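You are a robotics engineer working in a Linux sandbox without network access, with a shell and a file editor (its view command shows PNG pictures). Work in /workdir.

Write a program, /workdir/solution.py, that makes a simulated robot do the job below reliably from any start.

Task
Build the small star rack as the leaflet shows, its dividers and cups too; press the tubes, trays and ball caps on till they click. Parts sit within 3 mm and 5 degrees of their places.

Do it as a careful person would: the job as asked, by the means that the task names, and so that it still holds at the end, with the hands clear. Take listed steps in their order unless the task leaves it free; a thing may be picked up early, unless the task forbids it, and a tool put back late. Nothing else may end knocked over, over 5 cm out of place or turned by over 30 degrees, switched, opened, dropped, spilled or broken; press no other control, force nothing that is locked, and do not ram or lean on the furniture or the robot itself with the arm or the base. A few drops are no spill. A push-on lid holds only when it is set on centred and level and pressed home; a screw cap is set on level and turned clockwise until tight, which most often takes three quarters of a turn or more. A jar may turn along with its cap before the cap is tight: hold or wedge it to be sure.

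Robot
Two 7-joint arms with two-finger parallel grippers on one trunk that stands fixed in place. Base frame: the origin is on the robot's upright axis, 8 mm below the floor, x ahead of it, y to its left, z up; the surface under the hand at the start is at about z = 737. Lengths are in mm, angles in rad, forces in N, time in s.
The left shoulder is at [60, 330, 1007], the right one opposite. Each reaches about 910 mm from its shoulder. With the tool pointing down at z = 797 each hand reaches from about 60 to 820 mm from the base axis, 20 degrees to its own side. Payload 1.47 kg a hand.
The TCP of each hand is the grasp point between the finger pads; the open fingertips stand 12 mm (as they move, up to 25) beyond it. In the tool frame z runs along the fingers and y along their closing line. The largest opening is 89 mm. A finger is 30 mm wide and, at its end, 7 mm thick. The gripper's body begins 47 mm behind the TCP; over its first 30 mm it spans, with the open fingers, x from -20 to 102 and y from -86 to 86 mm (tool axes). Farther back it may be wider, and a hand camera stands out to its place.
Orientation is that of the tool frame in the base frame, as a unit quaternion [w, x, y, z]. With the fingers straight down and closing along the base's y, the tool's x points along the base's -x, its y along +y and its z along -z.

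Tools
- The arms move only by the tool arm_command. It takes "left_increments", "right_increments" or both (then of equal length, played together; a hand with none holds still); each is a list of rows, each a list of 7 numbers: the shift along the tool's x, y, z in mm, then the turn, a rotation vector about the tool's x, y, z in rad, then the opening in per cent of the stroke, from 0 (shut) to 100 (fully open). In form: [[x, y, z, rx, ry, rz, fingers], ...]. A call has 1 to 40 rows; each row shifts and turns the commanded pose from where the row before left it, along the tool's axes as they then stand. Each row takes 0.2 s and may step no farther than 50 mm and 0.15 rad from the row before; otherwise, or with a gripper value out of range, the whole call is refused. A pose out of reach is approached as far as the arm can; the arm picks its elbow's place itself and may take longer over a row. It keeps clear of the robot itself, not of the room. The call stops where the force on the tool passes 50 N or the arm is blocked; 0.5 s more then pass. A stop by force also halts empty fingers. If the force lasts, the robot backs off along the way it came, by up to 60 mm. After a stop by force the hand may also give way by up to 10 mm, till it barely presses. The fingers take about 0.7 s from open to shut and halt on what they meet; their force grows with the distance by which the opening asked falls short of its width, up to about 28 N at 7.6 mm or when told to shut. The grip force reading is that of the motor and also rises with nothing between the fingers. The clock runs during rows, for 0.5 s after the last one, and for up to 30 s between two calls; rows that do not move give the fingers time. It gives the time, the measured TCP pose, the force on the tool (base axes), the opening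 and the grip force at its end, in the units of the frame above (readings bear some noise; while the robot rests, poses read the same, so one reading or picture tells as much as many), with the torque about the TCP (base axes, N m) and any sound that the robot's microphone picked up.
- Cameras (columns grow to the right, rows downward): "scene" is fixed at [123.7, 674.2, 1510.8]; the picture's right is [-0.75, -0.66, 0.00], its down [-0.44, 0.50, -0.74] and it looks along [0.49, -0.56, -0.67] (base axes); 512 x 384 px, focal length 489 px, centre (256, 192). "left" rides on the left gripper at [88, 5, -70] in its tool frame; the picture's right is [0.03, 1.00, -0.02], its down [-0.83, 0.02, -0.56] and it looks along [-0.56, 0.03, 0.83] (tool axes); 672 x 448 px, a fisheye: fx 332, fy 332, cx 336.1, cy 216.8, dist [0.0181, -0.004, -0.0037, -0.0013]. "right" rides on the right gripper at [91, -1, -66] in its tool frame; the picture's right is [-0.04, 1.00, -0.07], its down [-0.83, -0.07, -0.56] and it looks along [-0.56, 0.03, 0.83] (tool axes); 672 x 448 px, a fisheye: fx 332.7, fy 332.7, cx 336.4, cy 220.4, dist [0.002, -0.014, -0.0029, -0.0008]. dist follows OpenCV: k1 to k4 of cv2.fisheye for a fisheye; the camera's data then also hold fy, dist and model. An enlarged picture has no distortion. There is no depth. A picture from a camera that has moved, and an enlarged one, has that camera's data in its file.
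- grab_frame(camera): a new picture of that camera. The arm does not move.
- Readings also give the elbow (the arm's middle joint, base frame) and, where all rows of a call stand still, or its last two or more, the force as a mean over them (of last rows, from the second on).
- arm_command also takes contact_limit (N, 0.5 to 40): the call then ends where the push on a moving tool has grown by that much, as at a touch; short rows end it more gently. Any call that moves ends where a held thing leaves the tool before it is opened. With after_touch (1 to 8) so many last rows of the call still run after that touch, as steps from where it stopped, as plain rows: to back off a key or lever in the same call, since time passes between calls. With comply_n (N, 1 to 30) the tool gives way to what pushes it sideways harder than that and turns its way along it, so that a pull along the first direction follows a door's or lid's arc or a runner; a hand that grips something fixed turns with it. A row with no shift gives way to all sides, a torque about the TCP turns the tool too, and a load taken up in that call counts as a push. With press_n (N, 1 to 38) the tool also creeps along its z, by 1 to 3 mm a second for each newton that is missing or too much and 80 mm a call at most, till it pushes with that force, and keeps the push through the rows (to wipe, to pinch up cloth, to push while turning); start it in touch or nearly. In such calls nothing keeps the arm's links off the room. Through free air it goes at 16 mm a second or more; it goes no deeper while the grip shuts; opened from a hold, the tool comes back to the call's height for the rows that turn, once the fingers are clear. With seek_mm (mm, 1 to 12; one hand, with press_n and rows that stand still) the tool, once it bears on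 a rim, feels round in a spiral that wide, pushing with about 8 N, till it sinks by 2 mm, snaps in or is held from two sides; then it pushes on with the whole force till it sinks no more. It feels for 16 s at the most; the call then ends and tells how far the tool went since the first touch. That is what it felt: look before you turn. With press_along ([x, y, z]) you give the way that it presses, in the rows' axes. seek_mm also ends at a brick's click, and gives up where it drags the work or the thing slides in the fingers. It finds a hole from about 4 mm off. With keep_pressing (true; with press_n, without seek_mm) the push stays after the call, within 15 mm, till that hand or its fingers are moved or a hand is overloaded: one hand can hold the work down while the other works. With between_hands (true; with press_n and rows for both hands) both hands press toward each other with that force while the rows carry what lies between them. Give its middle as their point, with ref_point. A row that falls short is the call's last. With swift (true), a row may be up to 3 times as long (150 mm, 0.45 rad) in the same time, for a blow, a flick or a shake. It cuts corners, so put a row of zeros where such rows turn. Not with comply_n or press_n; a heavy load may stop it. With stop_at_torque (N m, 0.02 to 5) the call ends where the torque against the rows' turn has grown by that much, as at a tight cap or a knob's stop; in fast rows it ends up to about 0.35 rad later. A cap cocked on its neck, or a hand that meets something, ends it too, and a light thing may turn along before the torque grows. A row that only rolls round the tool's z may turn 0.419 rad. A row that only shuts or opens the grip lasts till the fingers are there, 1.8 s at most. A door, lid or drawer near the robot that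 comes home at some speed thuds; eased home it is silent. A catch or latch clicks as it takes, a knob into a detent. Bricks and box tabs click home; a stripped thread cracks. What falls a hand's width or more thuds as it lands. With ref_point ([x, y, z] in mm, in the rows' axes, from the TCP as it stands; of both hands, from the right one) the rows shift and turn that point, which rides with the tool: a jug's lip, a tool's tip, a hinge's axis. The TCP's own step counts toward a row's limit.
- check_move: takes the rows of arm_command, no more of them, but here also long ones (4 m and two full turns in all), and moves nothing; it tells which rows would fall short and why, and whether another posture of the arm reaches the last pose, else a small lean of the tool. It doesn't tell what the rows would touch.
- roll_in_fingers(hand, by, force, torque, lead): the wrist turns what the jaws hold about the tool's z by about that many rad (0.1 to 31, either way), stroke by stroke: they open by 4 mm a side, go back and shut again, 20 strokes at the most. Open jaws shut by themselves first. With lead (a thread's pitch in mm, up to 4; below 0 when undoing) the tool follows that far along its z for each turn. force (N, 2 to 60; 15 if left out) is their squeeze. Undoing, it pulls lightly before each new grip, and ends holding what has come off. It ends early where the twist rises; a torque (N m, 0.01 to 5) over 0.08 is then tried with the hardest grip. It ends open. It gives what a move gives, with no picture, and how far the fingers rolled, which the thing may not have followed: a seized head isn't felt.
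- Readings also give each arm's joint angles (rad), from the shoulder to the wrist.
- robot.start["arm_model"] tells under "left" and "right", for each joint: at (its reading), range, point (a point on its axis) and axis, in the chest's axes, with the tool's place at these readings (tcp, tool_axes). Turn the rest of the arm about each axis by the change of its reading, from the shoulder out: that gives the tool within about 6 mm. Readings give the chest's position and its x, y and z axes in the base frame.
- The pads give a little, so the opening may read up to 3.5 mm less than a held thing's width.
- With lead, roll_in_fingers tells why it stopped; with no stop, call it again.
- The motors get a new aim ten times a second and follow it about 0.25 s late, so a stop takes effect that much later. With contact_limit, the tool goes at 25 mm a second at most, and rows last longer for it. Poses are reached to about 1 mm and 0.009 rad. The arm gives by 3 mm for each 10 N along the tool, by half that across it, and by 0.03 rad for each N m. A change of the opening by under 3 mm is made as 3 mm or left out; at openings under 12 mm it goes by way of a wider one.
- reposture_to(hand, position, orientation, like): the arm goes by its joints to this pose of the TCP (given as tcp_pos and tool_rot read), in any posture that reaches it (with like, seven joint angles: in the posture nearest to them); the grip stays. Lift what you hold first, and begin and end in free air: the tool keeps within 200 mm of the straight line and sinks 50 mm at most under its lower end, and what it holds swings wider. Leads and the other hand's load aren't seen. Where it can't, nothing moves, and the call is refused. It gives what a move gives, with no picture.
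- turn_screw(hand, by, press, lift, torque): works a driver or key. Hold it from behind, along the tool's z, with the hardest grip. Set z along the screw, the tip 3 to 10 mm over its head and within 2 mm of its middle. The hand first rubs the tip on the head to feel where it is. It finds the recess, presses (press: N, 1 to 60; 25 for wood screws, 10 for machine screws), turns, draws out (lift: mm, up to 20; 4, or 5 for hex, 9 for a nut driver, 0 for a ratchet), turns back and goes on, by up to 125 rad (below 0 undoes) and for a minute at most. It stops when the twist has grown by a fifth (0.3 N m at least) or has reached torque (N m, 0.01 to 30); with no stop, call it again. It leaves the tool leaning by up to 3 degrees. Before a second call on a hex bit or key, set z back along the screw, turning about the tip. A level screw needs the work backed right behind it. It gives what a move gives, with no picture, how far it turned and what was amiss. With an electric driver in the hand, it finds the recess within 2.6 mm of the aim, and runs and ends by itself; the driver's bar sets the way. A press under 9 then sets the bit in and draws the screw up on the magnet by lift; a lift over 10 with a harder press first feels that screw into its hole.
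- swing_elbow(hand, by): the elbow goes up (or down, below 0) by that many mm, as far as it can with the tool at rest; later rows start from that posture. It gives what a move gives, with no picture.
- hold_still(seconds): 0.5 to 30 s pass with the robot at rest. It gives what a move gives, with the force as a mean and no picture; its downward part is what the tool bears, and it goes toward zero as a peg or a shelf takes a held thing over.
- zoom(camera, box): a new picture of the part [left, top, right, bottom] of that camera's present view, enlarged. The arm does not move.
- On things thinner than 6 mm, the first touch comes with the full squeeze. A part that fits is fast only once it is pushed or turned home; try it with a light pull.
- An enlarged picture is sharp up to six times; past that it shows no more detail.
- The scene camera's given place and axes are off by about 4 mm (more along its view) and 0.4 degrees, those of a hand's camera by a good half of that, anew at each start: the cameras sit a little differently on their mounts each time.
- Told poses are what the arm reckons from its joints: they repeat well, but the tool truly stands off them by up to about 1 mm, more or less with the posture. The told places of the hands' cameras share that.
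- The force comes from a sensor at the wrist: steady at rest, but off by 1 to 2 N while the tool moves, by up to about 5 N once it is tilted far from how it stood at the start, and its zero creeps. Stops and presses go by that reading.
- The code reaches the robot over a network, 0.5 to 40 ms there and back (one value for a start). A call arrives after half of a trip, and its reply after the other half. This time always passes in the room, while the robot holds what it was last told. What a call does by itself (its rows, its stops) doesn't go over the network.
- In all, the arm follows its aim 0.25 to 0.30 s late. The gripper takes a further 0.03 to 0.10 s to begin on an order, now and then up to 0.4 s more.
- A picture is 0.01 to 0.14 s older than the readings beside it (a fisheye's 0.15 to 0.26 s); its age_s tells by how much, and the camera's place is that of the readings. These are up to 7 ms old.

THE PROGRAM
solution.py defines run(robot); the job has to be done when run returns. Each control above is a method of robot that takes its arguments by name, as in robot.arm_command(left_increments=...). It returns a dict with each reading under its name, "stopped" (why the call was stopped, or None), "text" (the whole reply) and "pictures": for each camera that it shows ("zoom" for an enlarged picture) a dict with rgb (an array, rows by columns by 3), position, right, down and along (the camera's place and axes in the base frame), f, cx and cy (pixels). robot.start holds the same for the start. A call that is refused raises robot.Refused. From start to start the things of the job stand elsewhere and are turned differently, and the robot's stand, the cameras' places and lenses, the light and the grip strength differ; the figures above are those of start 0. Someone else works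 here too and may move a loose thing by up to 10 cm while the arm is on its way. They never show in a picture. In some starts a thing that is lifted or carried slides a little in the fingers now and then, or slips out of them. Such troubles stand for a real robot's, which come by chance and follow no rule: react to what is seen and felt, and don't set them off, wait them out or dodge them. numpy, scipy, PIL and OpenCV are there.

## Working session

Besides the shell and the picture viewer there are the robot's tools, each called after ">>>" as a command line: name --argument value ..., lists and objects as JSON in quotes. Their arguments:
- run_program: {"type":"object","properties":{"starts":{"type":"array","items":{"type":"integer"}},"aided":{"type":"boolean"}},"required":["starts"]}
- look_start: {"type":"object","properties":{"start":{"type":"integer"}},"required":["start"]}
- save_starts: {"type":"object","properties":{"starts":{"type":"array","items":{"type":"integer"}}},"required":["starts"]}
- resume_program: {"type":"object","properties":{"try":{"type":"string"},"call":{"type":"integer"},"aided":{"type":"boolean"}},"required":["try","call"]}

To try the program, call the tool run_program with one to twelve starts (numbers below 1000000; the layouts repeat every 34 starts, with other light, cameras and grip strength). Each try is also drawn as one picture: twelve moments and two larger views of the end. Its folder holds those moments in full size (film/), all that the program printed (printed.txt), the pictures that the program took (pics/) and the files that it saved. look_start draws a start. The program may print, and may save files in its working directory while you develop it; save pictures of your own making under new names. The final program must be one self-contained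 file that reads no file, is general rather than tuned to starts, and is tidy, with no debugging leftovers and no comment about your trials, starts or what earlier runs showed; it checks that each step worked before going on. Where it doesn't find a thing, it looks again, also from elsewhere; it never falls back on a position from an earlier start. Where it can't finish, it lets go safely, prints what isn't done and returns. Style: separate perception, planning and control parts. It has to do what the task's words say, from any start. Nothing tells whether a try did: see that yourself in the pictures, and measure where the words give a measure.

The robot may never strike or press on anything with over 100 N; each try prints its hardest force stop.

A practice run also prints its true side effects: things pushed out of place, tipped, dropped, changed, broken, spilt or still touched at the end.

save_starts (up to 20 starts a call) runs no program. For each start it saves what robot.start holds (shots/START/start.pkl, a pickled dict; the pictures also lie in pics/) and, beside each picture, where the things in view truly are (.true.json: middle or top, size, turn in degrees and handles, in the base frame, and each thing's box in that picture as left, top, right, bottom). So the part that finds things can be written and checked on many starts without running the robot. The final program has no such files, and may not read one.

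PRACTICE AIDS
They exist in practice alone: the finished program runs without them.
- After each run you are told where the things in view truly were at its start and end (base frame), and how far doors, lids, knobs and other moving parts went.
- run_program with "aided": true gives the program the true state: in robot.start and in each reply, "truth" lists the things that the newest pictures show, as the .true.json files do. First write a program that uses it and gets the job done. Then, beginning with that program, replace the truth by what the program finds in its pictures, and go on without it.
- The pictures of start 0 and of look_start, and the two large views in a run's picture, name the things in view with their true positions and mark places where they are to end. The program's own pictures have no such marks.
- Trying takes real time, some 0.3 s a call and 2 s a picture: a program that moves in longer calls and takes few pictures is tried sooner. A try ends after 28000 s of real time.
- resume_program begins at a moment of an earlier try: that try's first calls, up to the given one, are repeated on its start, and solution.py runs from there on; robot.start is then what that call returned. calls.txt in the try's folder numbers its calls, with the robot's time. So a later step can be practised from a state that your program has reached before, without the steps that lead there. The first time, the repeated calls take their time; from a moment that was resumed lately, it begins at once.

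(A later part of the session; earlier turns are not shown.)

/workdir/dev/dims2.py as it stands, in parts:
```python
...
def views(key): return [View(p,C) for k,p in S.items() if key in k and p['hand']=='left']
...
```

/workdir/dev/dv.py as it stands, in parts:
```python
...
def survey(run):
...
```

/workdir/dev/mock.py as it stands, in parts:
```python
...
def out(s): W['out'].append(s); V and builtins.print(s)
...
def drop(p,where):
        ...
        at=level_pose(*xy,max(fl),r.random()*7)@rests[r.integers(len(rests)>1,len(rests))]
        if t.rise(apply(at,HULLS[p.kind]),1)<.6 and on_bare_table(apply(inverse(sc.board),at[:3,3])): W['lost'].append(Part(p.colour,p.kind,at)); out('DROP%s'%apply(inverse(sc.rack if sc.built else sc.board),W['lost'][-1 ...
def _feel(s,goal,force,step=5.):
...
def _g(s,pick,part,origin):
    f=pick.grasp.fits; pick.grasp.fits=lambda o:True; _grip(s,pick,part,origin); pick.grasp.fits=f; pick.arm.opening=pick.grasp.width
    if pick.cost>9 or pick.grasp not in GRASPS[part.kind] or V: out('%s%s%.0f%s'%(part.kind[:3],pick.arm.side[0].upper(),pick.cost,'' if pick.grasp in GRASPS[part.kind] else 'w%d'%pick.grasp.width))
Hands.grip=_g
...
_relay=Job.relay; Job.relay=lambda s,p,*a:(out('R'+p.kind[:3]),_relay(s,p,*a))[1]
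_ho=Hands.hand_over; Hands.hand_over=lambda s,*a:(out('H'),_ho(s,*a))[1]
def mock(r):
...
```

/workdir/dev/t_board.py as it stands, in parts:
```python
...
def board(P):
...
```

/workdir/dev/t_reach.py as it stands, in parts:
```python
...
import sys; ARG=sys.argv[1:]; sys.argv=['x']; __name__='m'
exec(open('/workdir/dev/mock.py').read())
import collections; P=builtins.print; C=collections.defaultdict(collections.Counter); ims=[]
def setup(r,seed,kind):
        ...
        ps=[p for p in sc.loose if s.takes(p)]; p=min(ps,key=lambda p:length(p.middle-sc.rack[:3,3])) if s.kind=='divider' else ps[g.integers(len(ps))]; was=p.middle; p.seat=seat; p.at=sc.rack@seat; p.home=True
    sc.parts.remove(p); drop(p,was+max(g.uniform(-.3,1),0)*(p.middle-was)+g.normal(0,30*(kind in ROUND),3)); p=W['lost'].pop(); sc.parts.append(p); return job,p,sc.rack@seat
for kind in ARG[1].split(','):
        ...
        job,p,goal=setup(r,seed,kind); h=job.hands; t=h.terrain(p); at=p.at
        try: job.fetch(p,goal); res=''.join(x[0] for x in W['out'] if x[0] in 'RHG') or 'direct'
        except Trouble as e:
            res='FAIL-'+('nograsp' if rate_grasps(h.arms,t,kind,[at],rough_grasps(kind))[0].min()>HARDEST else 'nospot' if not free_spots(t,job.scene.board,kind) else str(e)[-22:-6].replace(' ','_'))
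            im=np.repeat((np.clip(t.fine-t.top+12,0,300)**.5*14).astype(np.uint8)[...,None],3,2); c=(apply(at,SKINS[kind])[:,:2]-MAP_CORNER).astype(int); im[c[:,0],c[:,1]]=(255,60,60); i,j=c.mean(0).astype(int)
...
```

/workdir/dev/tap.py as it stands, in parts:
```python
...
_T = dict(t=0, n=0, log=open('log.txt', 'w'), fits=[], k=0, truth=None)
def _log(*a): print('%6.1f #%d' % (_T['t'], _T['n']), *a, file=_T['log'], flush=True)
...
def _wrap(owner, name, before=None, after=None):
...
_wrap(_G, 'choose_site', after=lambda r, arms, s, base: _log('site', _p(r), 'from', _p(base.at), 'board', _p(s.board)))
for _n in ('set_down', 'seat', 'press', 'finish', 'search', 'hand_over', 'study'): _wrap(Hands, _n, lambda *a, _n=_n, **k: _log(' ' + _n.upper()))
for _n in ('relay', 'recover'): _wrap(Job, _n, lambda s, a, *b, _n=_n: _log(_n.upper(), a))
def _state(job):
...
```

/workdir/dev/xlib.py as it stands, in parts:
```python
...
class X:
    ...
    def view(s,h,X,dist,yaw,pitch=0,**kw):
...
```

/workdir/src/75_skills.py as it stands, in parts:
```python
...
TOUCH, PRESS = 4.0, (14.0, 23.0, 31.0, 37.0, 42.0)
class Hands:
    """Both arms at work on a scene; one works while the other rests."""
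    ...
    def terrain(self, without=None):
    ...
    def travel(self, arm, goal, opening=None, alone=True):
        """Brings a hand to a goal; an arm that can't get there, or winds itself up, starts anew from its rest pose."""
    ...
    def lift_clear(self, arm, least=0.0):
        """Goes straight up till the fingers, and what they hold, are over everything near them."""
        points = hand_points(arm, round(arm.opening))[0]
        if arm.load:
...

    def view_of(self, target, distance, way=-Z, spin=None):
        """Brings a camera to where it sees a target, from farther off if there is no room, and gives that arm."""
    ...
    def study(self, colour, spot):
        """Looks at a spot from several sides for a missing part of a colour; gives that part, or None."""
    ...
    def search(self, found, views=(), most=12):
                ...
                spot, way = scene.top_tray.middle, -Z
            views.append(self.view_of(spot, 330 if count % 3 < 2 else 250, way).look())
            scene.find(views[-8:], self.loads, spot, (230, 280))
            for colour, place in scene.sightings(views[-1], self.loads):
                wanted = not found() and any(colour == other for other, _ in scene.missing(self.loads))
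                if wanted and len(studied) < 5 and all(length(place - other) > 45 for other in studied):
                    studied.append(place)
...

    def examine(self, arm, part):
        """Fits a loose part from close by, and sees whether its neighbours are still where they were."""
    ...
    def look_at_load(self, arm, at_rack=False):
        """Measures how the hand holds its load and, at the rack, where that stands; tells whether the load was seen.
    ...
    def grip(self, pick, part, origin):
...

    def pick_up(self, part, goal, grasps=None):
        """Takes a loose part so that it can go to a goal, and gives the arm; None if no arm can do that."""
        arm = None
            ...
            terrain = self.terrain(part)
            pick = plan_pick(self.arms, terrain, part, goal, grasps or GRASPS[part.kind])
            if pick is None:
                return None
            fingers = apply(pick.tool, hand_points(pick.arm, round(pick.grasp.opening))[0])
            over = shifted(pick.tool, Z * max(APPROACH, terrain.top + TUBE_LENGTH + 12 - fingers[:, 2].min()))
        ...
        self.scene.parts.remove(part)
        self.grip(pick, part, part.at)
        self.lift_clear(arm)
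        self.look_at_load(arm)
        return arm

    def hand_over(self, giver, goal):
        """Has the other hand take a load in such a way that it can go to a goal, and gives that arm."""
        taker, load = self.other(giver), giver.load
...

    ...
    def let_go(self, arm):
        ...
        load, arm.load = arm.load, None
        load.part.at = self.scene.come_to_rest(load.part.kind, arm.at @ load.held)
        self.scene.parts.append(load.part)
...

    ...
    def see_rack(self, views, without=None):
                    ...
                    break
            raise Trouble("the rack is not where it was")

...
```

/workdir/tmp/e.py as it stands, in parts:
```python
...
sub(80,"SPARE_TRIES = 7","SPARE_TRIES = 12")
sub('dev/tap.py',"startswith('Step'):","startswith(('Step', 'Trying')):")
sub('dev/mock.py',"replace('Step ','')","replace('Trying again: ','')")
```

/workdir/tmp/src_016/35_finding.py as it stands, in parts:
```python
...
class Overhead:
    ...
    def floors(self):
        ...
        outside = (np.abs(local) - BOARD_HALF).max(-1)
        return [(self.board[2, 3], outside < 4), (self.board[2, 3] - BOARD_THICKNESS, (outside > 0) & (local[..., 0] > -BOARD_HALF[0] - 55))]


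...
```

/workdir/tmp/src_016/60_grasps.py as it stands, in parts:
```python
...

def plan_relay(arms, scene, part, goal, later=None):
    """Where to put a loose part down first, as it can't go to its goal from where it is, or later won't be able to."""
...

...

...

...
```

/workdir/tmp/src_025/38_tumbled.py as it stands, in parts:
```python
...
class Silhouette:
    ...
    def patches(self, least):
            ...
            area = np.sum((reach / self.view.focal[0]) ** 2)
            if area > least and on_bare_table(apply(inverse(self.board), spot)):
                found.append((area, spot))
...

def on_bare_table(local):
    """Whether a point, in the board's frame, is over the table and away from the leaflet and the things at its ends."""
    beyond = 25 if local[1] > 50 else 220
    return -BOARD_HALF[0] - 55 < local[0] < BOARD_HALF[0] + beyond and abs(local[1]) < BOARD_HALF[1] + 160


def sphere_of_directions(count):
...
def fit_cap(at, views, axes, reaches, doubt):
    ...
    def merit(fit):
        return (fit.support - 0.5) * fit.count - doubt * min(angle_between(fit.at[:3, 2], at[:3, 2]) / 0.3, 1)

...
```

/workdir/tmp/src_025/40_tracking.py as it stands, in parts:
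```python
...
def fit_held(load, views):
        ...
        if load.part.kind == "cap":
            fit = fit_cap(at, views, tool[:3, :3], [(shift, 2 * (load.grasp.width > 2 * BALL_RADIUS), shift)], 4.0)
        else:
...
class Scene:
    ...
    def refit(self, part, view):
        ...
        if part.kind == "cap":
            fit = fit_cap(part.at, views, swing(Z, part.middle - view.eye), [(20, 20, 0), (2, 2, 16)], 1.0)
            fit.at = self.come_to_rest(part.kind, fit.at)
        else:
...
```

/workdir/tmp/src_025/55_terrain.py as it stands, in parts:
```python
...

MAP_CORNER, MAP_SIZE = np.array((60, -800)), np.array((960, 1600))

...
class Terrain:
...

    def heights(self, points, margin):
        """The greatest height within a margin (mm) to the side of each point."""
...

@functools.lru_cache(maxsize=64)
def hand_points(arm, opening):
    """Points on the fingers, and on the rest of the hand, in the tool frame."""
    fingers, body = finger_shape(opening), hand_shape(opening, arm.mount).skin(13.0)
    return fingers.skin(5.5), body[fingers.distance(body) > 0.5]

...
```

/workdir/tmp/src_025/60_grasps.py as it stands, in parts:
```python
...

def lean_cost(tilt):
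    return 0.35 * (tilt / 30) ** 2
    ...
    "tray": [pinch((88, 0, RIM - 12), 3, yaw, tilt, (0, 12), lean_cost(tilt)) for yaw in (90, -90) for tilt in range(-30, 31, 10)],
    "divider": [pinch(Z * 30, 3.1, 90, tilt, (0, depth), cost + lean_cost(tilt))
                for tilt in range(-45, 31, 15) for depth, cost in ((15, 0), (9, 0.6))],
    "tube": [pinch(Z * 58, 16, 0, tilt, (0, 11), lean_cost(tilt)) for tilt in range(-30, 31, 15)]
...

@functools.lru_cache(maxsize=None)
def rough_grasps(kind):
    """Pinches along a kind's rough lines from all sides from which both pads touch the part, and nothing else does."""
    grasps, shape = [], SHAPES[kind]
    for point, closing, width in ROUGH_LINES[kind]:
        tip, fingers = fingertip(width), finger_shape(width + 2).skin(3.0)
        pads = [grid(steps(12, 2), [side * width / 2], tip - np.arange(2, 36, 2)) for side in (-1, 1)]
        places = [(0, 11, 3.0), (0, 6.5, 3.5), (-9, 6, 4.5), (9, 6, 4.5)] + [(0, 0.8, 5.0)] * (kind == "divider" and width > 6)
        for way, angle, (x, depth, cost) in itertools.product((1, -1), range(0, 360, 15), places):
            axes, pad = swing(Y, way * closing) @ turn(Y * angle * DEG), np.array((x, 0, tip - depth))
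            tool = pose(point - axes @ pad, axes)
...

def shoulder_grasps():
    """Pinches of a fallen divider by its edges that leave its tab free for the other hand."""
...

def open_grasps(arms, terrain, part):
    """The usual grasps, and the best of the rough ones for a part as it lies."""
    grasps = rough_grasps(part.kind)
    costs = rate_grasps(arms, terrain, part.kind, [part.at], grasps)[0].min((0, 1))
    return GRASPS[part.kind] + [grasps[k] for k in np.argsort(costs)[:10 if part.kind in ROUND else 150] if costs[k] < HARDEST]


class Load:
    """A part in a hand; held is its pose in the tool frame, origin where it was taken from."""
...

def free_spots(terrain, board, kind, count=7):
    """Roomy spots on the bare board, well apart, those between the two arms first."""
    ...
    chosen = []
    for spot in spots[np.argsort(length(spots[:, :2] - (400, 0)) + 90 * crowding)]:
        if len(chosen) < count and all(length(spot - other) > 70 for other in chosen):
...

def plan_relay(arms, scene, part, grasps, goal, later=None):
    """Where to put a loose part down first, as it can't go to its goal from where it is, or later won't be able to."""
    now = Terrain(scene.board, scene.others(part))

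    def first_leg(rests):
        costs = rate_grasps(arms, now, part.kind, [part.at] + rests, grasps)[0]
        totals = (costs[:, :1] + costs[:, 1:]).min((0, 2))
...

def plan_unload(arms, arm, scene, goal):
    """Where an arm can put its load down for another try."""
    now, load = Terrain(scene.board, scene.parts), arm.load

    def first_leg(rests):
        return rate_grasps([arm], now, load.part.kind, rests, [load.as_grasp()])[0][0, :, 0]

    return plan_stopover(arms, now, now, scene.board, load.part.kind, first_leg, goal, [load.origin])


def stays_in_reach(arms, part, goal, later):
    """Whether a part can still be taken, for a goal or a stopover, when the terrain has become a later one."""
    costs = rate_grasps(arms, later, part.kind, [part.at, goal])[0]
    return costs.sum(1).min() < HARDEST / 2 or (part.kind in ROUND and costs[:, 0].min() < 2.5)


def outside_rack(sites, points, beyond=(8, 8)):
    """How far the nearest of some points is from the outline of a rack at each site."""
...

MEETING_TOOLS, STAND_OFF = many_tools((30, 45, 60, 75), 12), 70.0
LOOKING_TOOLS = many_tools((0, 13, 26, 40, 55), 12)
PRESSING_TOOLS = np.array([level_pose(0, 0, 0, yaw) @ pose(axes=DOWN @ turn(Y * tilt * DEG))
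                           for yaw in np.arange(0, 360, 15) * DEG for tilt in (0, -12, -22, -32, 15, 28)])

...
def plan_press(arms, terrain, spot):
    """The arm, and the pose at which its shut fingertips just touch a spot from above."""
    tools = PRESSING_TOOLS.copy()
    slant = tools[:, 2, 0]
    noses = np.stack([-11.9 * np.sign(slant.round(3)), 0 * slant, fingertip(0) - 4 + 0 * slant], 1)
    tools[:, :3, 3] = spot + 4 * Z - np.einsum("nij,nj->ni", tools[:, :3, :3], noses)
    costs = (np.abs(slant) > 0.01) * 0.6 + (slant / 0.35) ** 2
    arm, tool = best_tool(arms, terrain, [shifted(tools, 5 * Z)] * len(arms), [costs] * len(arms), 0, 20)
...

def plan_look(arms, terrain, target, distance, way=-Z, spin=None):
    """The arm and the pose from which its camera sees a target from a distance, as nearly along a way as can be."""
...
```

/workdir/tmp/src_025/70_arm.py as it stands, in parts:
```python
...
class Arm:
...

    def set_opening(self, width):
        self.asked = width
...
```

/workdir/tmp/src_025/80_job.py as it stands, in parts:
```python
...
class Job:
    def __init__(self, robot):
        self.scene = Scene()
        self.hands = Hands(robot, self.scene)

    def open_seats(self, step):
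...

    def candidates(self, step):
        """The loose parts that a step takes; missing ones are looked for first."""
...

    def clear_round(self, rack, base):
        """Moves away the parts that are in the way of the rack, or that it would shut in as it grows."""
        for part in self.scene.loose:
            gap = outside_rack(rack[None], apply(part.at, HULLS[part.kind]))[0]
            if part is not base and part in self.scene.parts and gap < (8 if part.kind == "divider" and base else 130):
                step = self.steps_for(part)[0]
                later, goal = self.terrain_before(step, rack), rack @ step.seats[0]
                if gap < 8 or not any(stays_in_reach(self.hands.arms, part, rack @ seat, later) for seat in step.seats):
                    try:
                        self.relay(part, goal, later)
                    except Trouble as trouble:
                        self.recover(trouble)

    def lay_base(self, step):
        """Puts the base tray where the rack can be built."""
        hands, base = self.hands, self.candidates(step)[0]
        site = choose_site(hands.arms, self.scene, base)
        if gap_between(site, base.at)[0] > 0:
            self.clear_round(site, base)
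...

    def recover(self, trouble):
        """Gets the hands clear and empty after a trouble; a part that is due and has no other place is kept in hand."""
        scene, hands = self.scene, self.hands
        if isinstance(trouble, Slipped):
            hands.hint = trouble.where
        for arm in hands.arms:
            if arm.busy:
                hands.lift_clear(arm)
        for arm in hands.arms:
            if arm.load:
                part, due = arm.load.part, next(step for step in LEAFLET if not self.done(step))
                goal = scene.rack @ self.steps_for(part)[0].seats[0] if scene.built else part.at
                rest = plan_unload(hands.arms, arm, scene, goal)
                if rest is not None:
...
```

View /workdir/tmp/a.png

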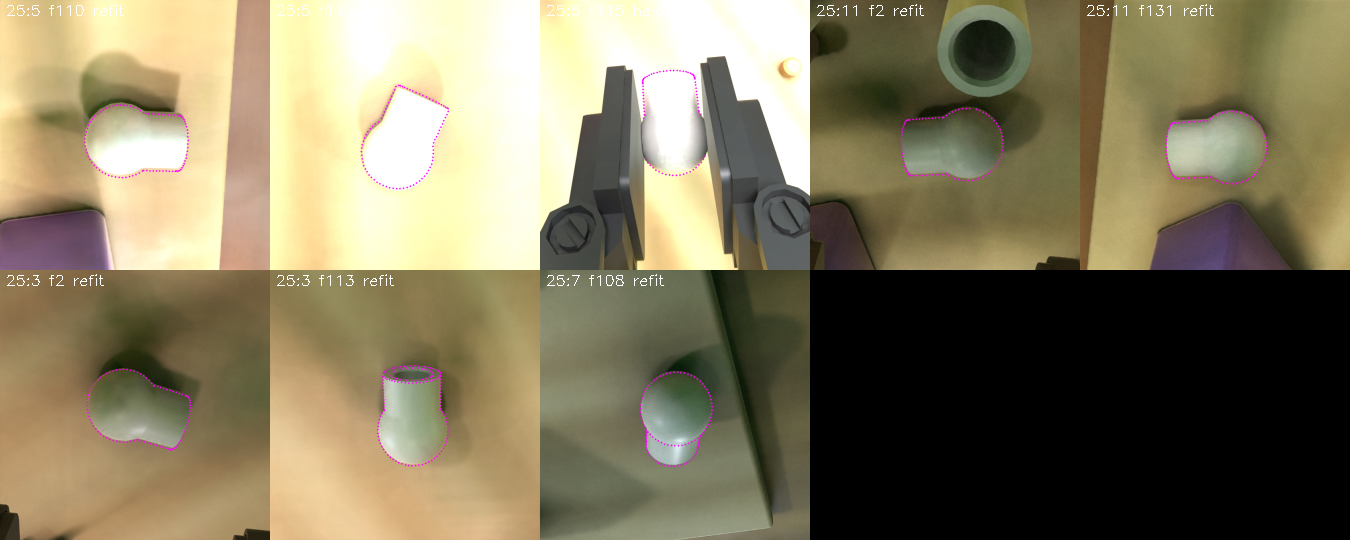

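```bash
cd /workdir && python - <<'E'
import sys; sys.path.insert(0,'dev'); from ed import *
# perception
sub(38,'doubt * min(angle_between(fit.at[:3, 2], at[:3, 2]) / 0.3, 1)','doubt * angle_between(fit.at[:3, 2], at[:3, 2]) ** 0.7')
sub(40,'(shift, 2 * (load.grasp.width > 2 * BALL_RADIUS), shift)], 4.0)','(shift, 2 * (load.grasp.width > 2 * BALL_RADIUS), shift)], 20.0)')
sub(40,'[(20, 20, 0), (2, 2, 16)], 1.0)\n            fit.at = self.come_to_rest(part.kind, fit.at)','[(20, 20, 0), (2, 2, 16)], 1.5)\n            fit.at = self.come_to_rest(part.kind, fit.at, view.eye - part.middle)')
put(40,'come_to_rest','''
    def come_to_rest(self, kind, at, sight=Z):
        """The pose in which a part rests on a floor, if a pose is that near to one along a line of sight; else that pose."""
        middle = apply(at, PROBES[kind].mean(0))
        ups = [(at @ move)[:3, :3] @ rest[2, :3] for rest, _ in RESTS[kind] for move in SYMMETRIES[kind]]
        up = max(ups, key=lambda up: up[2])
        level = pose(middle, swing(up, Z)) @ shifted(at, -middle)
        lowest = apply(level, SKINS[kind])[:, 2].min()
        gap = min((height - lowest for height, covers in self.floors(middle[:2]) if covers), key=abs, default=FAR)
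        level = shifted(level, sight * gap / sight[2])
        return level if offset_between(kind, level, at) < 4 else at
''')
put(38,'on_bare_table','''
def on_bare_table(local):
    """Whether points, in the board's frame, are over the table and away from the leaflet and the things at its ends."""
    x, y = local[..., 0], local[..., 1]
    return (-x < BOARD_HALF[0] + 55) & (x < BOARD_HALF[0] + np.where(y > 50, 35, 220)) & (np.abs(y) < BOARD_HALF[1] + 150)
''')
sub(40,'(outside > 0) & (local[..., 0] > -BOARD_HALF[0] - 55))]','(outside > 0) & on_bare_table(local))]')
# grasps
sub(60,'''    "divider": [pinch(Z * 30, 3.1, 90, tilt, (0, depth), cost + lean_cost(tilt))
                for tilt in range(-45, 31, 15) for depth, cost in ((15, 0), (9, 0.6))],''','''    "divider": [pinch((0, y, 30), 3.1, 90, tilt, (0, depth), cost + lean_cost(tilt))
                for y, depth, cost in ((0, 15, 0), (0, 9, 0.6), (-30, 18, 2.5), (30, 18, 2.5)) for tilt in range(-45, 31, 15)],''')
sub(60,' + [(0, 0.8, 5.0)] * (kind == "divider" and width > 6)','')
put(60,'shoulder_grasps','''
def edge_grasps(terrain, at):
    """Pinches of a fallen divider by its edges, with fingertips that close on the level and reach as low as they can."""
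    grasps, across = [], at[:3, 2] * (1, 1, 0)
    for y, way, lean in itertools.product(np.r_[steps(8, 8), 37:66:7, -65:-36:7], (1, -1), range(-60, 61, 15)):
        span = SHOULDER if abs(y) > 20 else DIVIDER_HEIGHT
        axes = turn(Z * math.atan2(-way * across[0], way * across[1])) @ DOWN @ turn(Y * lean * DEG)
        middle, width = apply(at, (0, y, span / 2)), span * length(across)
        tool = pose(middle + 4 * Z, axes) @ pose(-nose(axes, width))
        depth = min(-terrain.rise(apply(tool, finger_points(round(width + 9))), 2) - 0.8, 7)
        if depth > span / 2 * abs(at[2, 2]) - 0.3 and abs(at[2, 0]) > 0.7:
            tool = shifted(tool, -Z * depth)
            cost = 4 + abs(abs(y) - 42) / 20 + 2 * lean_cost(lean)
            grasps.append(Grasp(inverse(at) @ tool, width, apply(inverse(tool), middle), cost))
    return grasps
''')
put(60,'open_grasps','''
def open_grasps(arms, terrain, part):
    """The best of all grasps, rough ones too, for a part as it lies."""
    grasps = GRASPS[part.kind] + rough_grasps(part.kind) + (edge_grasps(terrain, part.at) if part.kind == "divider" else [])
    costs = rate_grasps(arms, terrain, part.kind, [part.at], grasps)[0].min((0, 1))
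    return [grasps[k] for k in np.argsort(costs)[:40 if part.kind in ROUND else 150]]
''')
put(60,'lean_cost','''
def nose(axes, opening):
    """The middle of the fingertips' lowest rounding, 4 mm in radius, in the frame of a tool with some axes."""
    return np.array((-11.9 * np.sign(round(axes[2, 0], 3)), 0, fingertip(opening) - 4))


def lean_cost(tilt):
    return 0.35 * (tilt / 30) ** 2
''')
sub(60,'''    tools = PRESSING_TOOLS.copy()
    slant = tools[:, 2, 0]
    noses = np.stack([-11.9 * np.sign(slant.round(3)), 0 * slant, fingertip(0) - 4 + 0 * slant], 1)
    tools[:, :3, 3] = spot + 4 * Z - np.einsum("nij,nj->ni", tools[:, :3, :3], noses)
''','''    tools = shifted(PRESSING_TOOLS, spot)
    slant = tools[:, 2, 0]
''')
sub(60,'''PRESSING_TOOLS = np.array([level_pose(0, 0, 0, yaw) @ pose(axes=DOWN @ turn(Y * tilt * DEG))
                           for yaw in np.arange(0, 360, 15) * DEG for tilt in (0, -12, -22, -32, 15, 28)])''','''PRESSING_TOOLS = touching_tools((0, -12, -22, -32, 15, 28))''')
sub(60,'''MEETING_TOOLS, STAND_OFF''','''def touching_tools(tilts):
    """Poses, with some tilts (degrees) toward all sides, at which the shut fingertips touch the origin from above."""
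    leans = [DOWN @ turn(Y * tilt * DEG) for tilt in tilts]
    return np.array([spin @ pose(4 * Z, axes) @ pose(-nose(axes, 0)) for spin in spins(24) for axes in leans])


MEETING_TOOLS, STAND_OFF''')
sub(55,'''@functools.lru_cache(maxsize=64)
def hand_points(arm, opening):
    """Points on the fingers, and on the rest of the hand, in the tool frame."""
    fingers, body = finger_shape(opening), hand_shape(opening, arm.mount).skin(13.0)
    return fingers.skin(5.5), body[fingers.distance(body) > 0.5]''','''@functools.lru_cache(maxsize=None)
def finger_points(opening):
    return finger_shape(opening).skin(5.5)


@functools.lru_cache(maxsize=None)
def hand_points(arm, opening):
    """Points on the fingers, and on the rest of the hand, in the tool frame."""
    body = hand_shape(opening, arm.mount).skin(13.0)
    return finger_points(opening), body[finger_shape(opening).distance(body) > 0.5]''')
sub(60,'''    for spot in spots[np.argsort(length(spots[:, :2] - (400, 0)) + 90 * crowding)]:''','''    exposure = 2 * (kind in ROUND) * edge_risk(board, spots)
    for spot in spots[np.argsort(length(spots[:, :2] - (400, 0)) + 90 * crowding + exposure)]:''')
sub(60,'''def free_spots(''','''def edge_risk(board, points):
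    """By how many mm points are so near to the table's front edge that a round part might roll off from there."""
    return np.maximum(25 - apply(inverse(board), points)[..., 0], 0)


def plan_retreat(arm, terrain, board):
    """Where a hand can bring a round load, low as it is, to be away from the table's edge; None if it is best to stay."""
    moves = grid(np.arange(0, 260, 30), steps(270, 30), [0])
    tools = np.array([shifted(arm.aim, move) for move in moves])
    costs = edge_risk(board, tools[:, :3, 3]) + 0.15 * length(moves) + 30 * moves.any(1)
    body = hand_shape(arm.opening, arm.mount).skin(16.0)
    hemmed = (terrain.rise(apply_each(tools, body), 24) > -24) | (np.abs(apply(inverse(board), tools[:, :3, 3])[:, 1]) > BOARD_HALF[1])
    costs += np.where(moves.any(1), 8 * rate(arm, terrain, tools, arm.opening) + 300 * hemmed, 0)
    return tools[costs.argmin()] if moves[costs.argmin()].any() else None


def free_spots(''')
put(60,'plan_unload','''
def plan_unload(arms, arm, scene, goal):
    """Where an arm can put its load down for another try; if need be so that it tips over as it is let go."""
    now, load = Terrain(scene.board, scene.parts), arm.load
    kind = load.part.kind

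    def first_leg(rests):
        return rate_grasps([arm], now, kind, rests, [load.as_grasp()])[0][0, :, 0]

    rest = plan_stopover(arms, now, now, scene.board, kind, first_leg, goal, [load.origin] * bool(tilt_of(load.origin) < 0.1))
    if rest is None:
        lowest = max(apply(load.held, HULLS[kind])[:, 2].max(), fingertip(arm.opening) + 1)
        rests = [pose(spot + Z * lowest) @ spin @ pose(axes=DOWN) @ load.held for spot in free_spots(now, scene.board, kind) for spin in spins(6)]
        if rests and np.isfinite((costs := first_leg(rests)).min()):
            rest = rests[costs.argmin()]
    return rest
''')
# skills
sub(75,'''    def pick_up(self, part, goal, grasps=None):
        """Takes a loose part so that it can go to a goal, and gives the arm; None if no arm can do that."""''','''    def pull_free(self, arm):
        """Lifts a load off gently, as the board would come along with one that is wedged; that is levered out."""
        start, at = arm.aim, arm.aim @ arm.load.held
        for side, force in ((0, 5), (1, 4), (-1, 4), (1, 7.5), (-1, 7.5)):
            pivot = at @ pose(Y * side * 50)
            tipped = pivot @ pose(axes=turn(X * -side * 11 * DEG)) @ inverse(pivot) @ start
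            if not (side and arm.feel(tipped, force)) and not arm.feel(shifted(tipped, Z * 15), force):
                return
            arm.command(arm.line_to(start, 5))
        stuck = arm.failure(start, f"can't get the {arm.load.part} loose")
        self.let_go(arm)
        raise stuck

    def pick_up(self, part, goal, anyhow=False):
        """Takes a loose part so that it can go to a goal, if there is one, and gives the arm; None if no arm can do that."""''')
sub(75,'goal, grasps or GRASPS[part.kind])','goal, open_grasps(self.arms, terrain, part) if anyhow else GRASPS[part.kind])')
sub(75,'hand_points(pick.arm, round(pick.grasp.opening))[0]','finger_points(round(pick.grasp.opening))')
sub(75,'hand_points(arm, round(arm.opening))[0]','finger_points(round(arm.opening))')
sub(75,'''        self.grip(pick, part, part.at)
        self.lift_clear(arm)
        self.look_at_load(arm)
''','''        self.grip(pick, part, part.at)
        self.pull_free(arm)
        self.lift_clear(arm)
        self.look_at_load(arm)
        if part.kind == "cap" and (safer := plan_retreat(arm, self.terrain(), self.scene.board)) is not None:
            self.travel(arm, safer)
''')
sub(75,'''            views.append(self.view_of(spot, 330 if count % 3 < 2 else 250, way).look())
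''','''            try:
                views.append(self.view_of(spot, 330 if count % 3 < 2 else 250, way).look())
            except Trouble:
                views.append(self.view_of((spot + scene.board[:3, 3]) / 2, 380, way).look())
''')
# job
put(80,'relay','''
    def relay(self, part, later=None):
        """Moves a loose part to a spot from where it can go to the rack, also in a later terrain; tells whether it could."""
        hands = self.hands
        rest = plan_relay(hands.arms, self.scene, part, self.goal_for(part), later)
        arm = hands.pick_up(part, rest, True) if rest is not None or later is None else None
        if arm:
            self.put_aside(arm, rest)
        return bool(arm)

    def put_aside(self, arm, rest=None):
        """Puts a load down at a resting pose, or wherever there is room."""
        hands = self.hands
        if rest is None or plan_put(arm, hands.terrain(), rest) is None:
            rest = plan_unload(hands.arms, arm, self.scene, self.goal_for(arm.load.part))
        if rest is None:
            raise Trouble(f"there is no room to put the {arm.load.part} down")
        hands.set_down(arm, rest)
''')
sub(60,'def plan_relay(arms, scene, part, grasps, goal, later=None):','def plan_relay(arms, scene, part, goal, later=None):')
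sub(60,'''    now = Terrain(scene.board, scene.others(part))

    def first''','''    now = Terrain(scene.board, scene.others(part))
    grasps = open_grasps(arms, now, part)

    def first''')
E
sed -n '/^class Part/,/^def /p' src/35_finding.py; sed -n '/^def fit_resting/,/^def /p' src/35_finding.py; sed -n '/^def shifted/,/^def /p' src/10*
```

```text
class Part:
    """A part of the kit. Once it is in the rack, seat is its pose on the base tray; it is home when that is checked."""

    def __init__(self, colour, kind, at):
        self.colour, self.kind, self.at, self.shape = colour, kind, at, SHAPES[kind]
        self.seat, self.home, self.examined, self.studied = None, False, False, False

    def __str__(self):
        return f"{self.colour} {self.kind}"

    @property
    def middle(self):
        return apply(self.at, PROBES[self.kind].mean(0))


def colour_cues(view, board):
def fit_resting(kind, at, views, reach, turned=True):
    """Fits a part that rests on a floor near a guess; with turned, also the ways round that look much the same."""
    shape, middle = SHAPES[kind], apply(at, PROBES[kind].mean(0))
    upright = tilt_of(at) < 0.3
    round_ = upright and kind in ("tube", "cap")
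    ways = {"tray": 2, "cup": 2, "cap": 1 if upright else 6}.get(kind, 1) if turned else 1
    slack = 0 if round_ else {"tray": 4, "divider": 6, "cup": 12, "tube": 10, "cap": 30}[kind]
    step = max(0.6, 1.1 / max(view.scale(middle) for view in views))
    fits = []
    for way in range(ways):
        guess = search_pose(shape, spun(at, middle, 2 * math.pi * way / ways), views, pose(middle), (reach, reach, 0), (0, 0, slack),
                            step * (1.6 if kind == "tray" else 1))
        if kind == "tray":
            guess = search_pose(shape, guess, views, pose(middle), (2, 2, 6), (4, 4, 0), 1.6 * step)
        free = Freedom(pose(middle), (3, 3, 3 if kind == "tray" else 0.5), (2, 2, 2) if kind == "tray" else (0.2, 0.2, slack))
        fits.append(refine_pose(shape, guess, views, free, reaches=(2 * step, 1.2 * step, 0.7 * step), most=400))
    return max(fits, key=lambda fit: fit.support)


def clashes(part, others):
def shifted(t, shift):
    result = np.array(t)
    result[..., :3, 3] += shift
    return result


def length(vectors):
```

```bash
cd /workdir && python - <<'E'
import sys; sys.path.insert(0,'dev'); from ed import *
put(80,'fetch','''
    def make_room(self, part):
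        """Frees a part that no hand can get at: takes a neighbour away, or else drags the part itself."""
        scene, hands = self.scene, self.hands
        blocker = find_blocker(hands.arms, scene, part)
        if not (blocker and self.relay(blocker, hands.terrain(blocker).fenced(part.middle, 70))) and not hands.drag(part):
            scene.parts.remove(part)
            hands.hint = part.middle
            hands.study(part.colour, part.middle)
            raise Trouble(f"no hand can get at the {part}")

    def fetch(self, part, goal):
        """Takes a part for a goal, by way of the other hand or of stopovers if need be, and gives the arm that holds it."""
        hands = self.hands
        for _ in range(6):
            if tilt_of(part.at) > 0.5 and not part.examined:
                hands.examine(hands.view_of(part.middle, 210), part)
            arm = hands.pick_up(part, goal)
            if arm is None and part.kind == "divider":
                giver = hands.pick_up(part, None, True)
                arm = giver and hands.hand_over(giver, goal)
            if arm:
                return arm
            if not self.relay(part):
                self.make_room(part)
        raise Trouble(f"the {part} can't be brought to its place")
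''')
sub(80,'''    def candidates(self''','''    def goal_for(self, part):
        """The next place in the rack that takes such a part."""
        return (self.scene.rack if self.scene.built else self.site) @ self.open_seats(self.steps_for(part)[0])[0]

    def candidates(self''')
sub(80,'''        self.hands = Hands(robot, self.scene)
''','''        self.hands, self.site = Hands(robot, self.scene), None
''')
put(80,'clear_round','''
    def clear_round(self, rack, base):
        """Moves away the parts that are in the way of the rack, or that it would shut in as it grows."""
        for part in self.scene.loose:
            gap = outside_rack(rack[None], apply(part.at, HULLS[part.kind]))[0]
            if part is not base and part in self.scene.parts and gap < (8 if part.kind == "divider" and base else 130):
                step = self.steps_for(part)[0]
                later = self.terrain_before(step, rack)
                if gap < 8 or not any(stays_in_reach(self.hands.arms, part, rack @ seat, later) for seat in step.seats):
                    try:
                        self.relay(part, later)
                    except Trouble as trouble:
                        self.recover(trouble)
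''')
sub(80,'''        site = choose_site(hands.arms, self.scene, base)
''','''        site = self.site = choose_site(hands.arms, self.scene, base)
''')
put(80,'recover','''
    def recover(self, trouble):
        """Gets the hands clear after a trouble, and empty too, unless it is only the rack that has moved."""
        hands = self.hands
        if isinstance(trouble, Slipped):
            hands.hint = trouble.where
        for arm in hands.arms:
            if arm.busy:
                hands.lift_clear(arm)
        for arm in hands.arms:
            if arm.load and not (isinstance(trouble, (RackMoved, NoRoom)) and self.is_due(arm.load.part)):
                self.put_aside(arm)
''')
sub(80,'''    def goal_for(''','''    def is_due(self, part):
        """Whether a part may go on the rack now."""
        return bool(self.scene.built) and next(step for step in LEAFLET if not self.done(step)).takes(part)

    def goal_for(''')
sub(80,'raise Trouble(f"there is no room to put','raise NoRoom(f"there is no room to put')
sub(75,'raise Trouble("the rack is not where it was")','raise RackMoved("the rack is not where it was")')
sub(55,'''MAP_CORNER, MAP_SIZE =''','''class RackMoved(Trouble):
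    """The rack is not where it was last seen."""


class NoRoom(Trouble):
    """A load can't be put aside."""


MAP_CORNER, MAP_SIZE =''')
sub(55,'''    def heights(self''','''    def fenced(self, spot, reach):
        """The terrain with the ground round a spot marked as taken."""
        stamp(self.fine, (spot[0], spot[1], self.top + 2) + grid(steps(reach, 5), steps(reach, 5), [0]))
        return self

    def heights(self''')
sub(60,'''class Load:''','''def within_grasp(arms, terrain, part):
    return rate_grasps(arms, terrain, part.kind, [part.at], open_grasps(arms, terrain, part)[:1])[0].min() < HARDEST - 1


def find_blocker(arms, scene, part):
    """A small loose part that has to go for a hand to get at another one, or None."""
    near = [other for other in scene.loose if other is not part and other.kind in (*ROUND, "cup") and length(other.middle - part.middle) < 170]
    near.sort(key=lambda other: length(other.middle - part.middle))
    for count, other in enumerate(near[:4], 1):
        if within_grasp(arms, Terrain(scene.board, [kept for kept in scene.others(part) if kept not in near[:count]]), part):
            return other
    return None


class Load:''')
sub(75,'''    def hand_over(self''','''    def drag(self, part):
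        return False

    def hand_over(self''')
# mock: parts settle on what is below them
sub('dev/mock.py',"""        if t.rise(apply(at,HULLS[p.kind]),1)<.6 and""","""        if p.kind=='divider' and .6<t.rise(apply(at,SKINS[p.kind]),1)<34:
            from scipy.optimize import linprog
            c=apply(at,(0,0,17)); q=apply(at,SKINS[p.kind]); q=q[q[:,2]<c[2]-1]; a,b,z=linprog([0,0,1],-np.c_[(q-c)[:,:2],np.ones(len(q))],-t.heights(q,1),bounds=[(-.7,.7)]*2+[(None,None)]).x
            at=pose((c[0],c[1],z+1.6),swing(Z,(-a,-b,1)))@shifted(at,-c); at=shifted(at,Z*t.rise(apply(at,SKINS[p.kind]),1))
            if np.hypot(a,b)>.69 or apply(at,(0,0,17))[2]>z+3.5: continue
        if t.rise(apply(at,HULLS[p.kind]),1)<.6 and""")
sub('dev/mock.py',"""_ho=Hands""","""Hands.study=lambda s,*a:None
_mr=Job.make_room
def _mroom(s,p):
    out('M')
    try: _mr(s,p)
    finally:
        if p not in s.scene.parts: W['lost'].append(p)
Job.make_room=_mroom
_ho=Hands""")
sub('dev/mock.py',"if pick.cost>9 or pick.grasp not in GRASPS[part.kind] or V","if pick.cost>9 or V")
sub('dev/t_reach.py',"in 'RHG')","in 'RHGM')")
sub('dev/t_reach.py',"rate_grasps(h.arms,t,kind,[at],rough_grasps(kind))[0].min()>HARDEST","not within_grasp(h.arms,t,Part('',kind,at))")
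sub('dev/t_reach.py',"g.uniform(-.3,1)","g.uniform(-.5,.8)")
E
export OMP_NUM_THREADS=1; time (O=a.png python dev/t_reach.py 4 divider 16:0 16:1 17:3 17:5 17:7 17:11 17:13 & O=b.png python dev/t_reach.py 4 divider 16:2 16:4 17:6 17:8 17:10 17:12 17:14 17:15; wait); python -c "
import cv2,numpy as np
a,b=[cv2.imread('/workdir/tmp/%s.png'%k) for k in 'ab']; w=max(a.shape[1],b.shape[1]); cv2.imwrite('/workdir/tmp/a.png',np.vstack([np.pad(i,((0,0),(0,w-i.shape[1]),(0,0))) for i in (a,b)]))"
```

```text
divider {'H': 25, 'FAIL-nospot': 1, 'FAIL-nograsp': 2}
divider {'H': 23, 'FAIL-nospot': 1, 'FAIL-nograsp': 4, 'RMRH': 1, "FAIL-r_can't_be_hande": 3}
real	1m45.365s
user	3m4.771s
sys	0m4.046s
```

View /workdir/tmp/a.png

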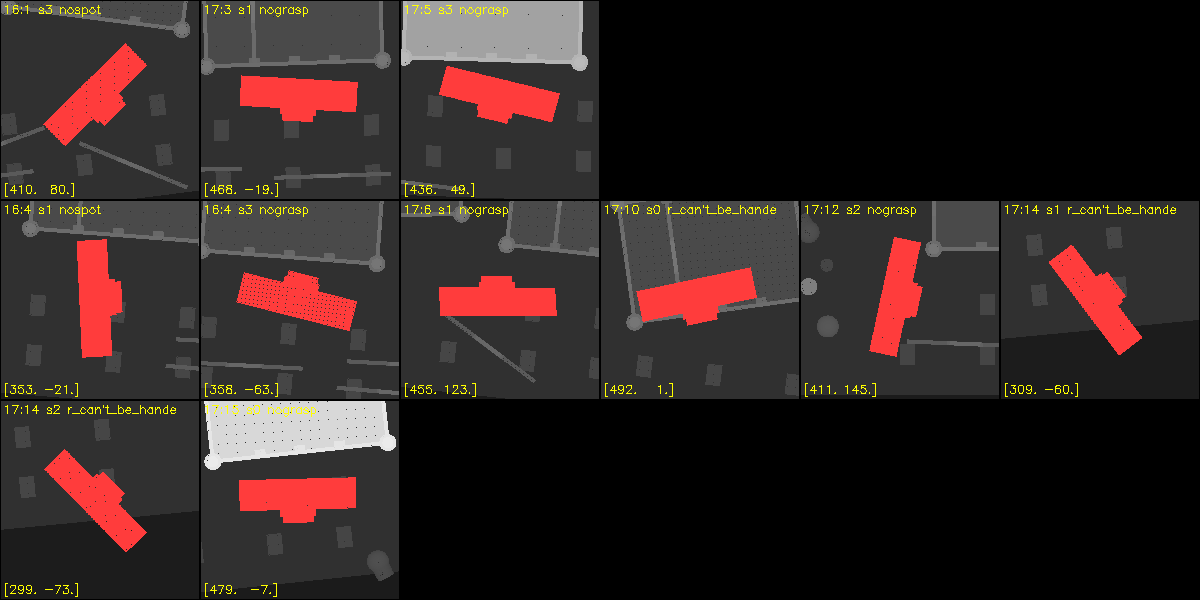

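```bash
cd /workdir && python - <<'E'
import sys; sys.path.insert(0,'dev'); from ed import *
sub(60,'''def plan_look(''','''def plan_drag(arms, scene, part):
    """The arm, the pose at which its shut fingertips touch a part's top, and a move that gives the part more room; or None."""
    terrain, alone = Terrain(scene.board, scene.others(part)), Terrain(scene.board, [part])
    hull = apply(part.at, HULLS[part.kind])
    hull -= 3 * unit((hull - part.middle) * (1, 1, 0))
    moves = np.arange(0, 45 if part.kind in ROUND else 170, 8)[:, None] * spins(24)[:, None, :3, 0]
    free = terrain.rise(hull + moves[:, :, None], 1) < max(terrain.rise(hull, 1), 0) + 1.5
    free &= on_bare_table(apply(inverse(scene.board), part.middle + moves) - 60 * X * (moves[..., :1] < 0))
    room = sum(terrain.heights(part.middle + moves, reach) < part.middle[2] + height for reach in range(20, 125, 8) for height in (22, 55))
    gain = np.where(np.minimum.accumulate(free, 1), room - room[0, 0] - length(moves) / 60, 0)
    spots = np.array([apply(part.at, PROBES[part.kind].mean(0) + y * Y) for y in (0, 22, -22, 44, -44)])
    spots[:, 2] = alone.heights(spots, 6)
    spots = spots[spots[:, 2] > terrain.heights(spots, 1) + 1]
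    if not len(spots):
        return None
    tools = np.concatenate([shifted(DRAGGING_TOOLS, spot) for spot in spots])
    costs = 3 * tools[:, 2, 0] ** 2 + np.repeat(length(spots - part.middle) / 25, len(DRAGGING_TOOLS))
    for move in moves[gain > 0.5][np.argsort(-gain[gain > 0.5])][:18:3]:
        totals = [costs + np.max([rate(arm, terrain, shifted(tools, share * move), 0, 20) for share in (0, 0.5, 1)], 0) for arm in arms]
        k, n = np.unravel_index(np.argmin(totals), np.shape(totals))
        if totals[k][n] < HARDEST:
            return arms[k], tools[n], move
    return None


def plan_look(''')
sub(60,'''PRESSING_TOOLS = touching_tools((0, -12, -22, -32, 15, 28))''','''PRESSING_TOOLS, DRAGGING_TOOLS = touching_tools((0, -12, -22, -32, 15, 28)), touching_tools((0, -15, -30, 15, 30, 45, 58))''')
put(75,'drag','''
    def drag(self, part):
        """Slides a part, under shut fingertips, to where it has more room; tells whether there was a way to."""
        plan = plan_drag(self.arms, self.scene, part)
        if plan is None:
            return False
        arm, tool, move = plan
        self.travel(arm, shifted(tool, Z * (TUBE_LENGTH + 12)), 0)
        if arm.feel(shifted(tool, Z * 5), TOUCH) > 3.5 or not (arm.stopped or arm.feel(shifted(tool, -Z * 6), TOUCH - 1.5, 1.5)):
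            raise arm.failure(tool, f"did not come down on the {part}")
        arm.wipe(move, TOUCH)
        self.lift_clear(arm)
        part.at, part.studied = shifted(part.at, move), False
        self.examine(self.view_of(part.middle, 210), part)
        return True
''')
sub(70,'''    def set_opening(''','''    def wipe(self, move, force):
        """From a touch, goes sideways while it pushes down with a force."""
        self.command([self.aim] * 3 + self.line_to(shifted(self.aim, move), 4), press_n=force, press_along=(-self.aim[2, :3]).tolist())
        self.aim = self.at

    def set_opening(''')
sub(60,'cost = 4 + abs(abs(y) - 42) / 20 + 2 * lean_cost(lean)','cost = 4 + abs(abs(y) - 45) / 20 + 2 * lean_cost(lean) + 6 * max(np.sign(y) * at[:3, 1] @ axes[:, 2], 0)')
sub('dev/tap.py',"'hand_over', 'study')","'hand_over', 'study', 'drag')")
sub('dev/tap.py',"for _n in ('relay', 'recover')","_wrap(Arm, 'wipe', after=lambda r, s, move, f: _log('   wipe', move, s.at[:3, 3], 'F', s.force))\nfor _n in ('relay', 'recover', 'make_room')")
sub('dev/mock.py',"_ho=Hands","_dg=Hands.drag; Hands.drag=lambda s,*a:(out('G'),_dg(s,*a))[1]\n_ho=Hands")
E
cat > tmp/x.py <<'E'
def _build(job):
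    h = job.hands; h.survey()
    flat = [p for p in job.scene.loose if p.kind == 'divider']
    _log([(p.middle, tilt_of(p.at)) for p in flat], job.scene.missing())
    def fetch(part, goal, old=job.fetch):
        if tilt_of(part.at) > 1 and not _T.get('dragged'):
            h.examine(h.view_of(part.middle, 210), part); _T['dragged'] = 1; _log('drag', h.drag(part))
        return old(part, goal)
    job.fetch = fetch
    def cand(step, old=job.candidates):
        c = old(step); return [p for p in c if tilt_of(p.at) > 1] or c
    job.candidates = cand
    job.persist(lambda: job.add_part(LEAFLET[1]), lambda: job.done(LEAFLET[1]))
Job.build = _build
E
./lg 17 15 0 999 | grep -n "STEP\|HEARD\|divider\|STOP" | cut -c1-140 | tail -12
```

```text
17: 101.4 #50 pick? purple divider [441 45 764.] right grasp 3 cost 1.2
18: 106.0 #54 refit purple divider f6 True s0.83 [441.1 44.5 744.7] tilt 0 moved [0.5 -0.6 -0.] r[0.1 0 0.]
19: 106.0 #54 pick? purple divider [441 45 764.] right grasp 3 cost 1.3
21: 113.4 #58 STOP stopped in row 7 (right hand): the held thing left the tool; the commanded pose is now the measured one
22: 113.4 #58 RECOVER the purple divider is not in the right hand
23: 114.4 #59 == STEP 2 purple divider cpu 27
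24: 118.0 #62 find f7 purple divider [431 56 746.] t89 missing {}
25: 118.0 #62 pick? purple divider [460 -108 763.] right grasp 3 cost 1.2
26: 122.9 #66 refit purple divider f8 True s0.91 [460.8 -108.5 744.4] tilt 0 moved [0.5 -0.5 0.2] r[0 0 -0.]
27: 122.9 #66 pick? purple divider [461 -109 763.] right grasp 3 cost 1.2
29: 131.3 #71 held divider f9 s0.84 n197 moved [0.4 0 0.3] r[-0.5 -0.1 -0.2]
33: 136.4 #75 held divider f11 s0.85 n596 moved [0.5 0.3 0.5] r[0.1 0.1 -0.4]
```

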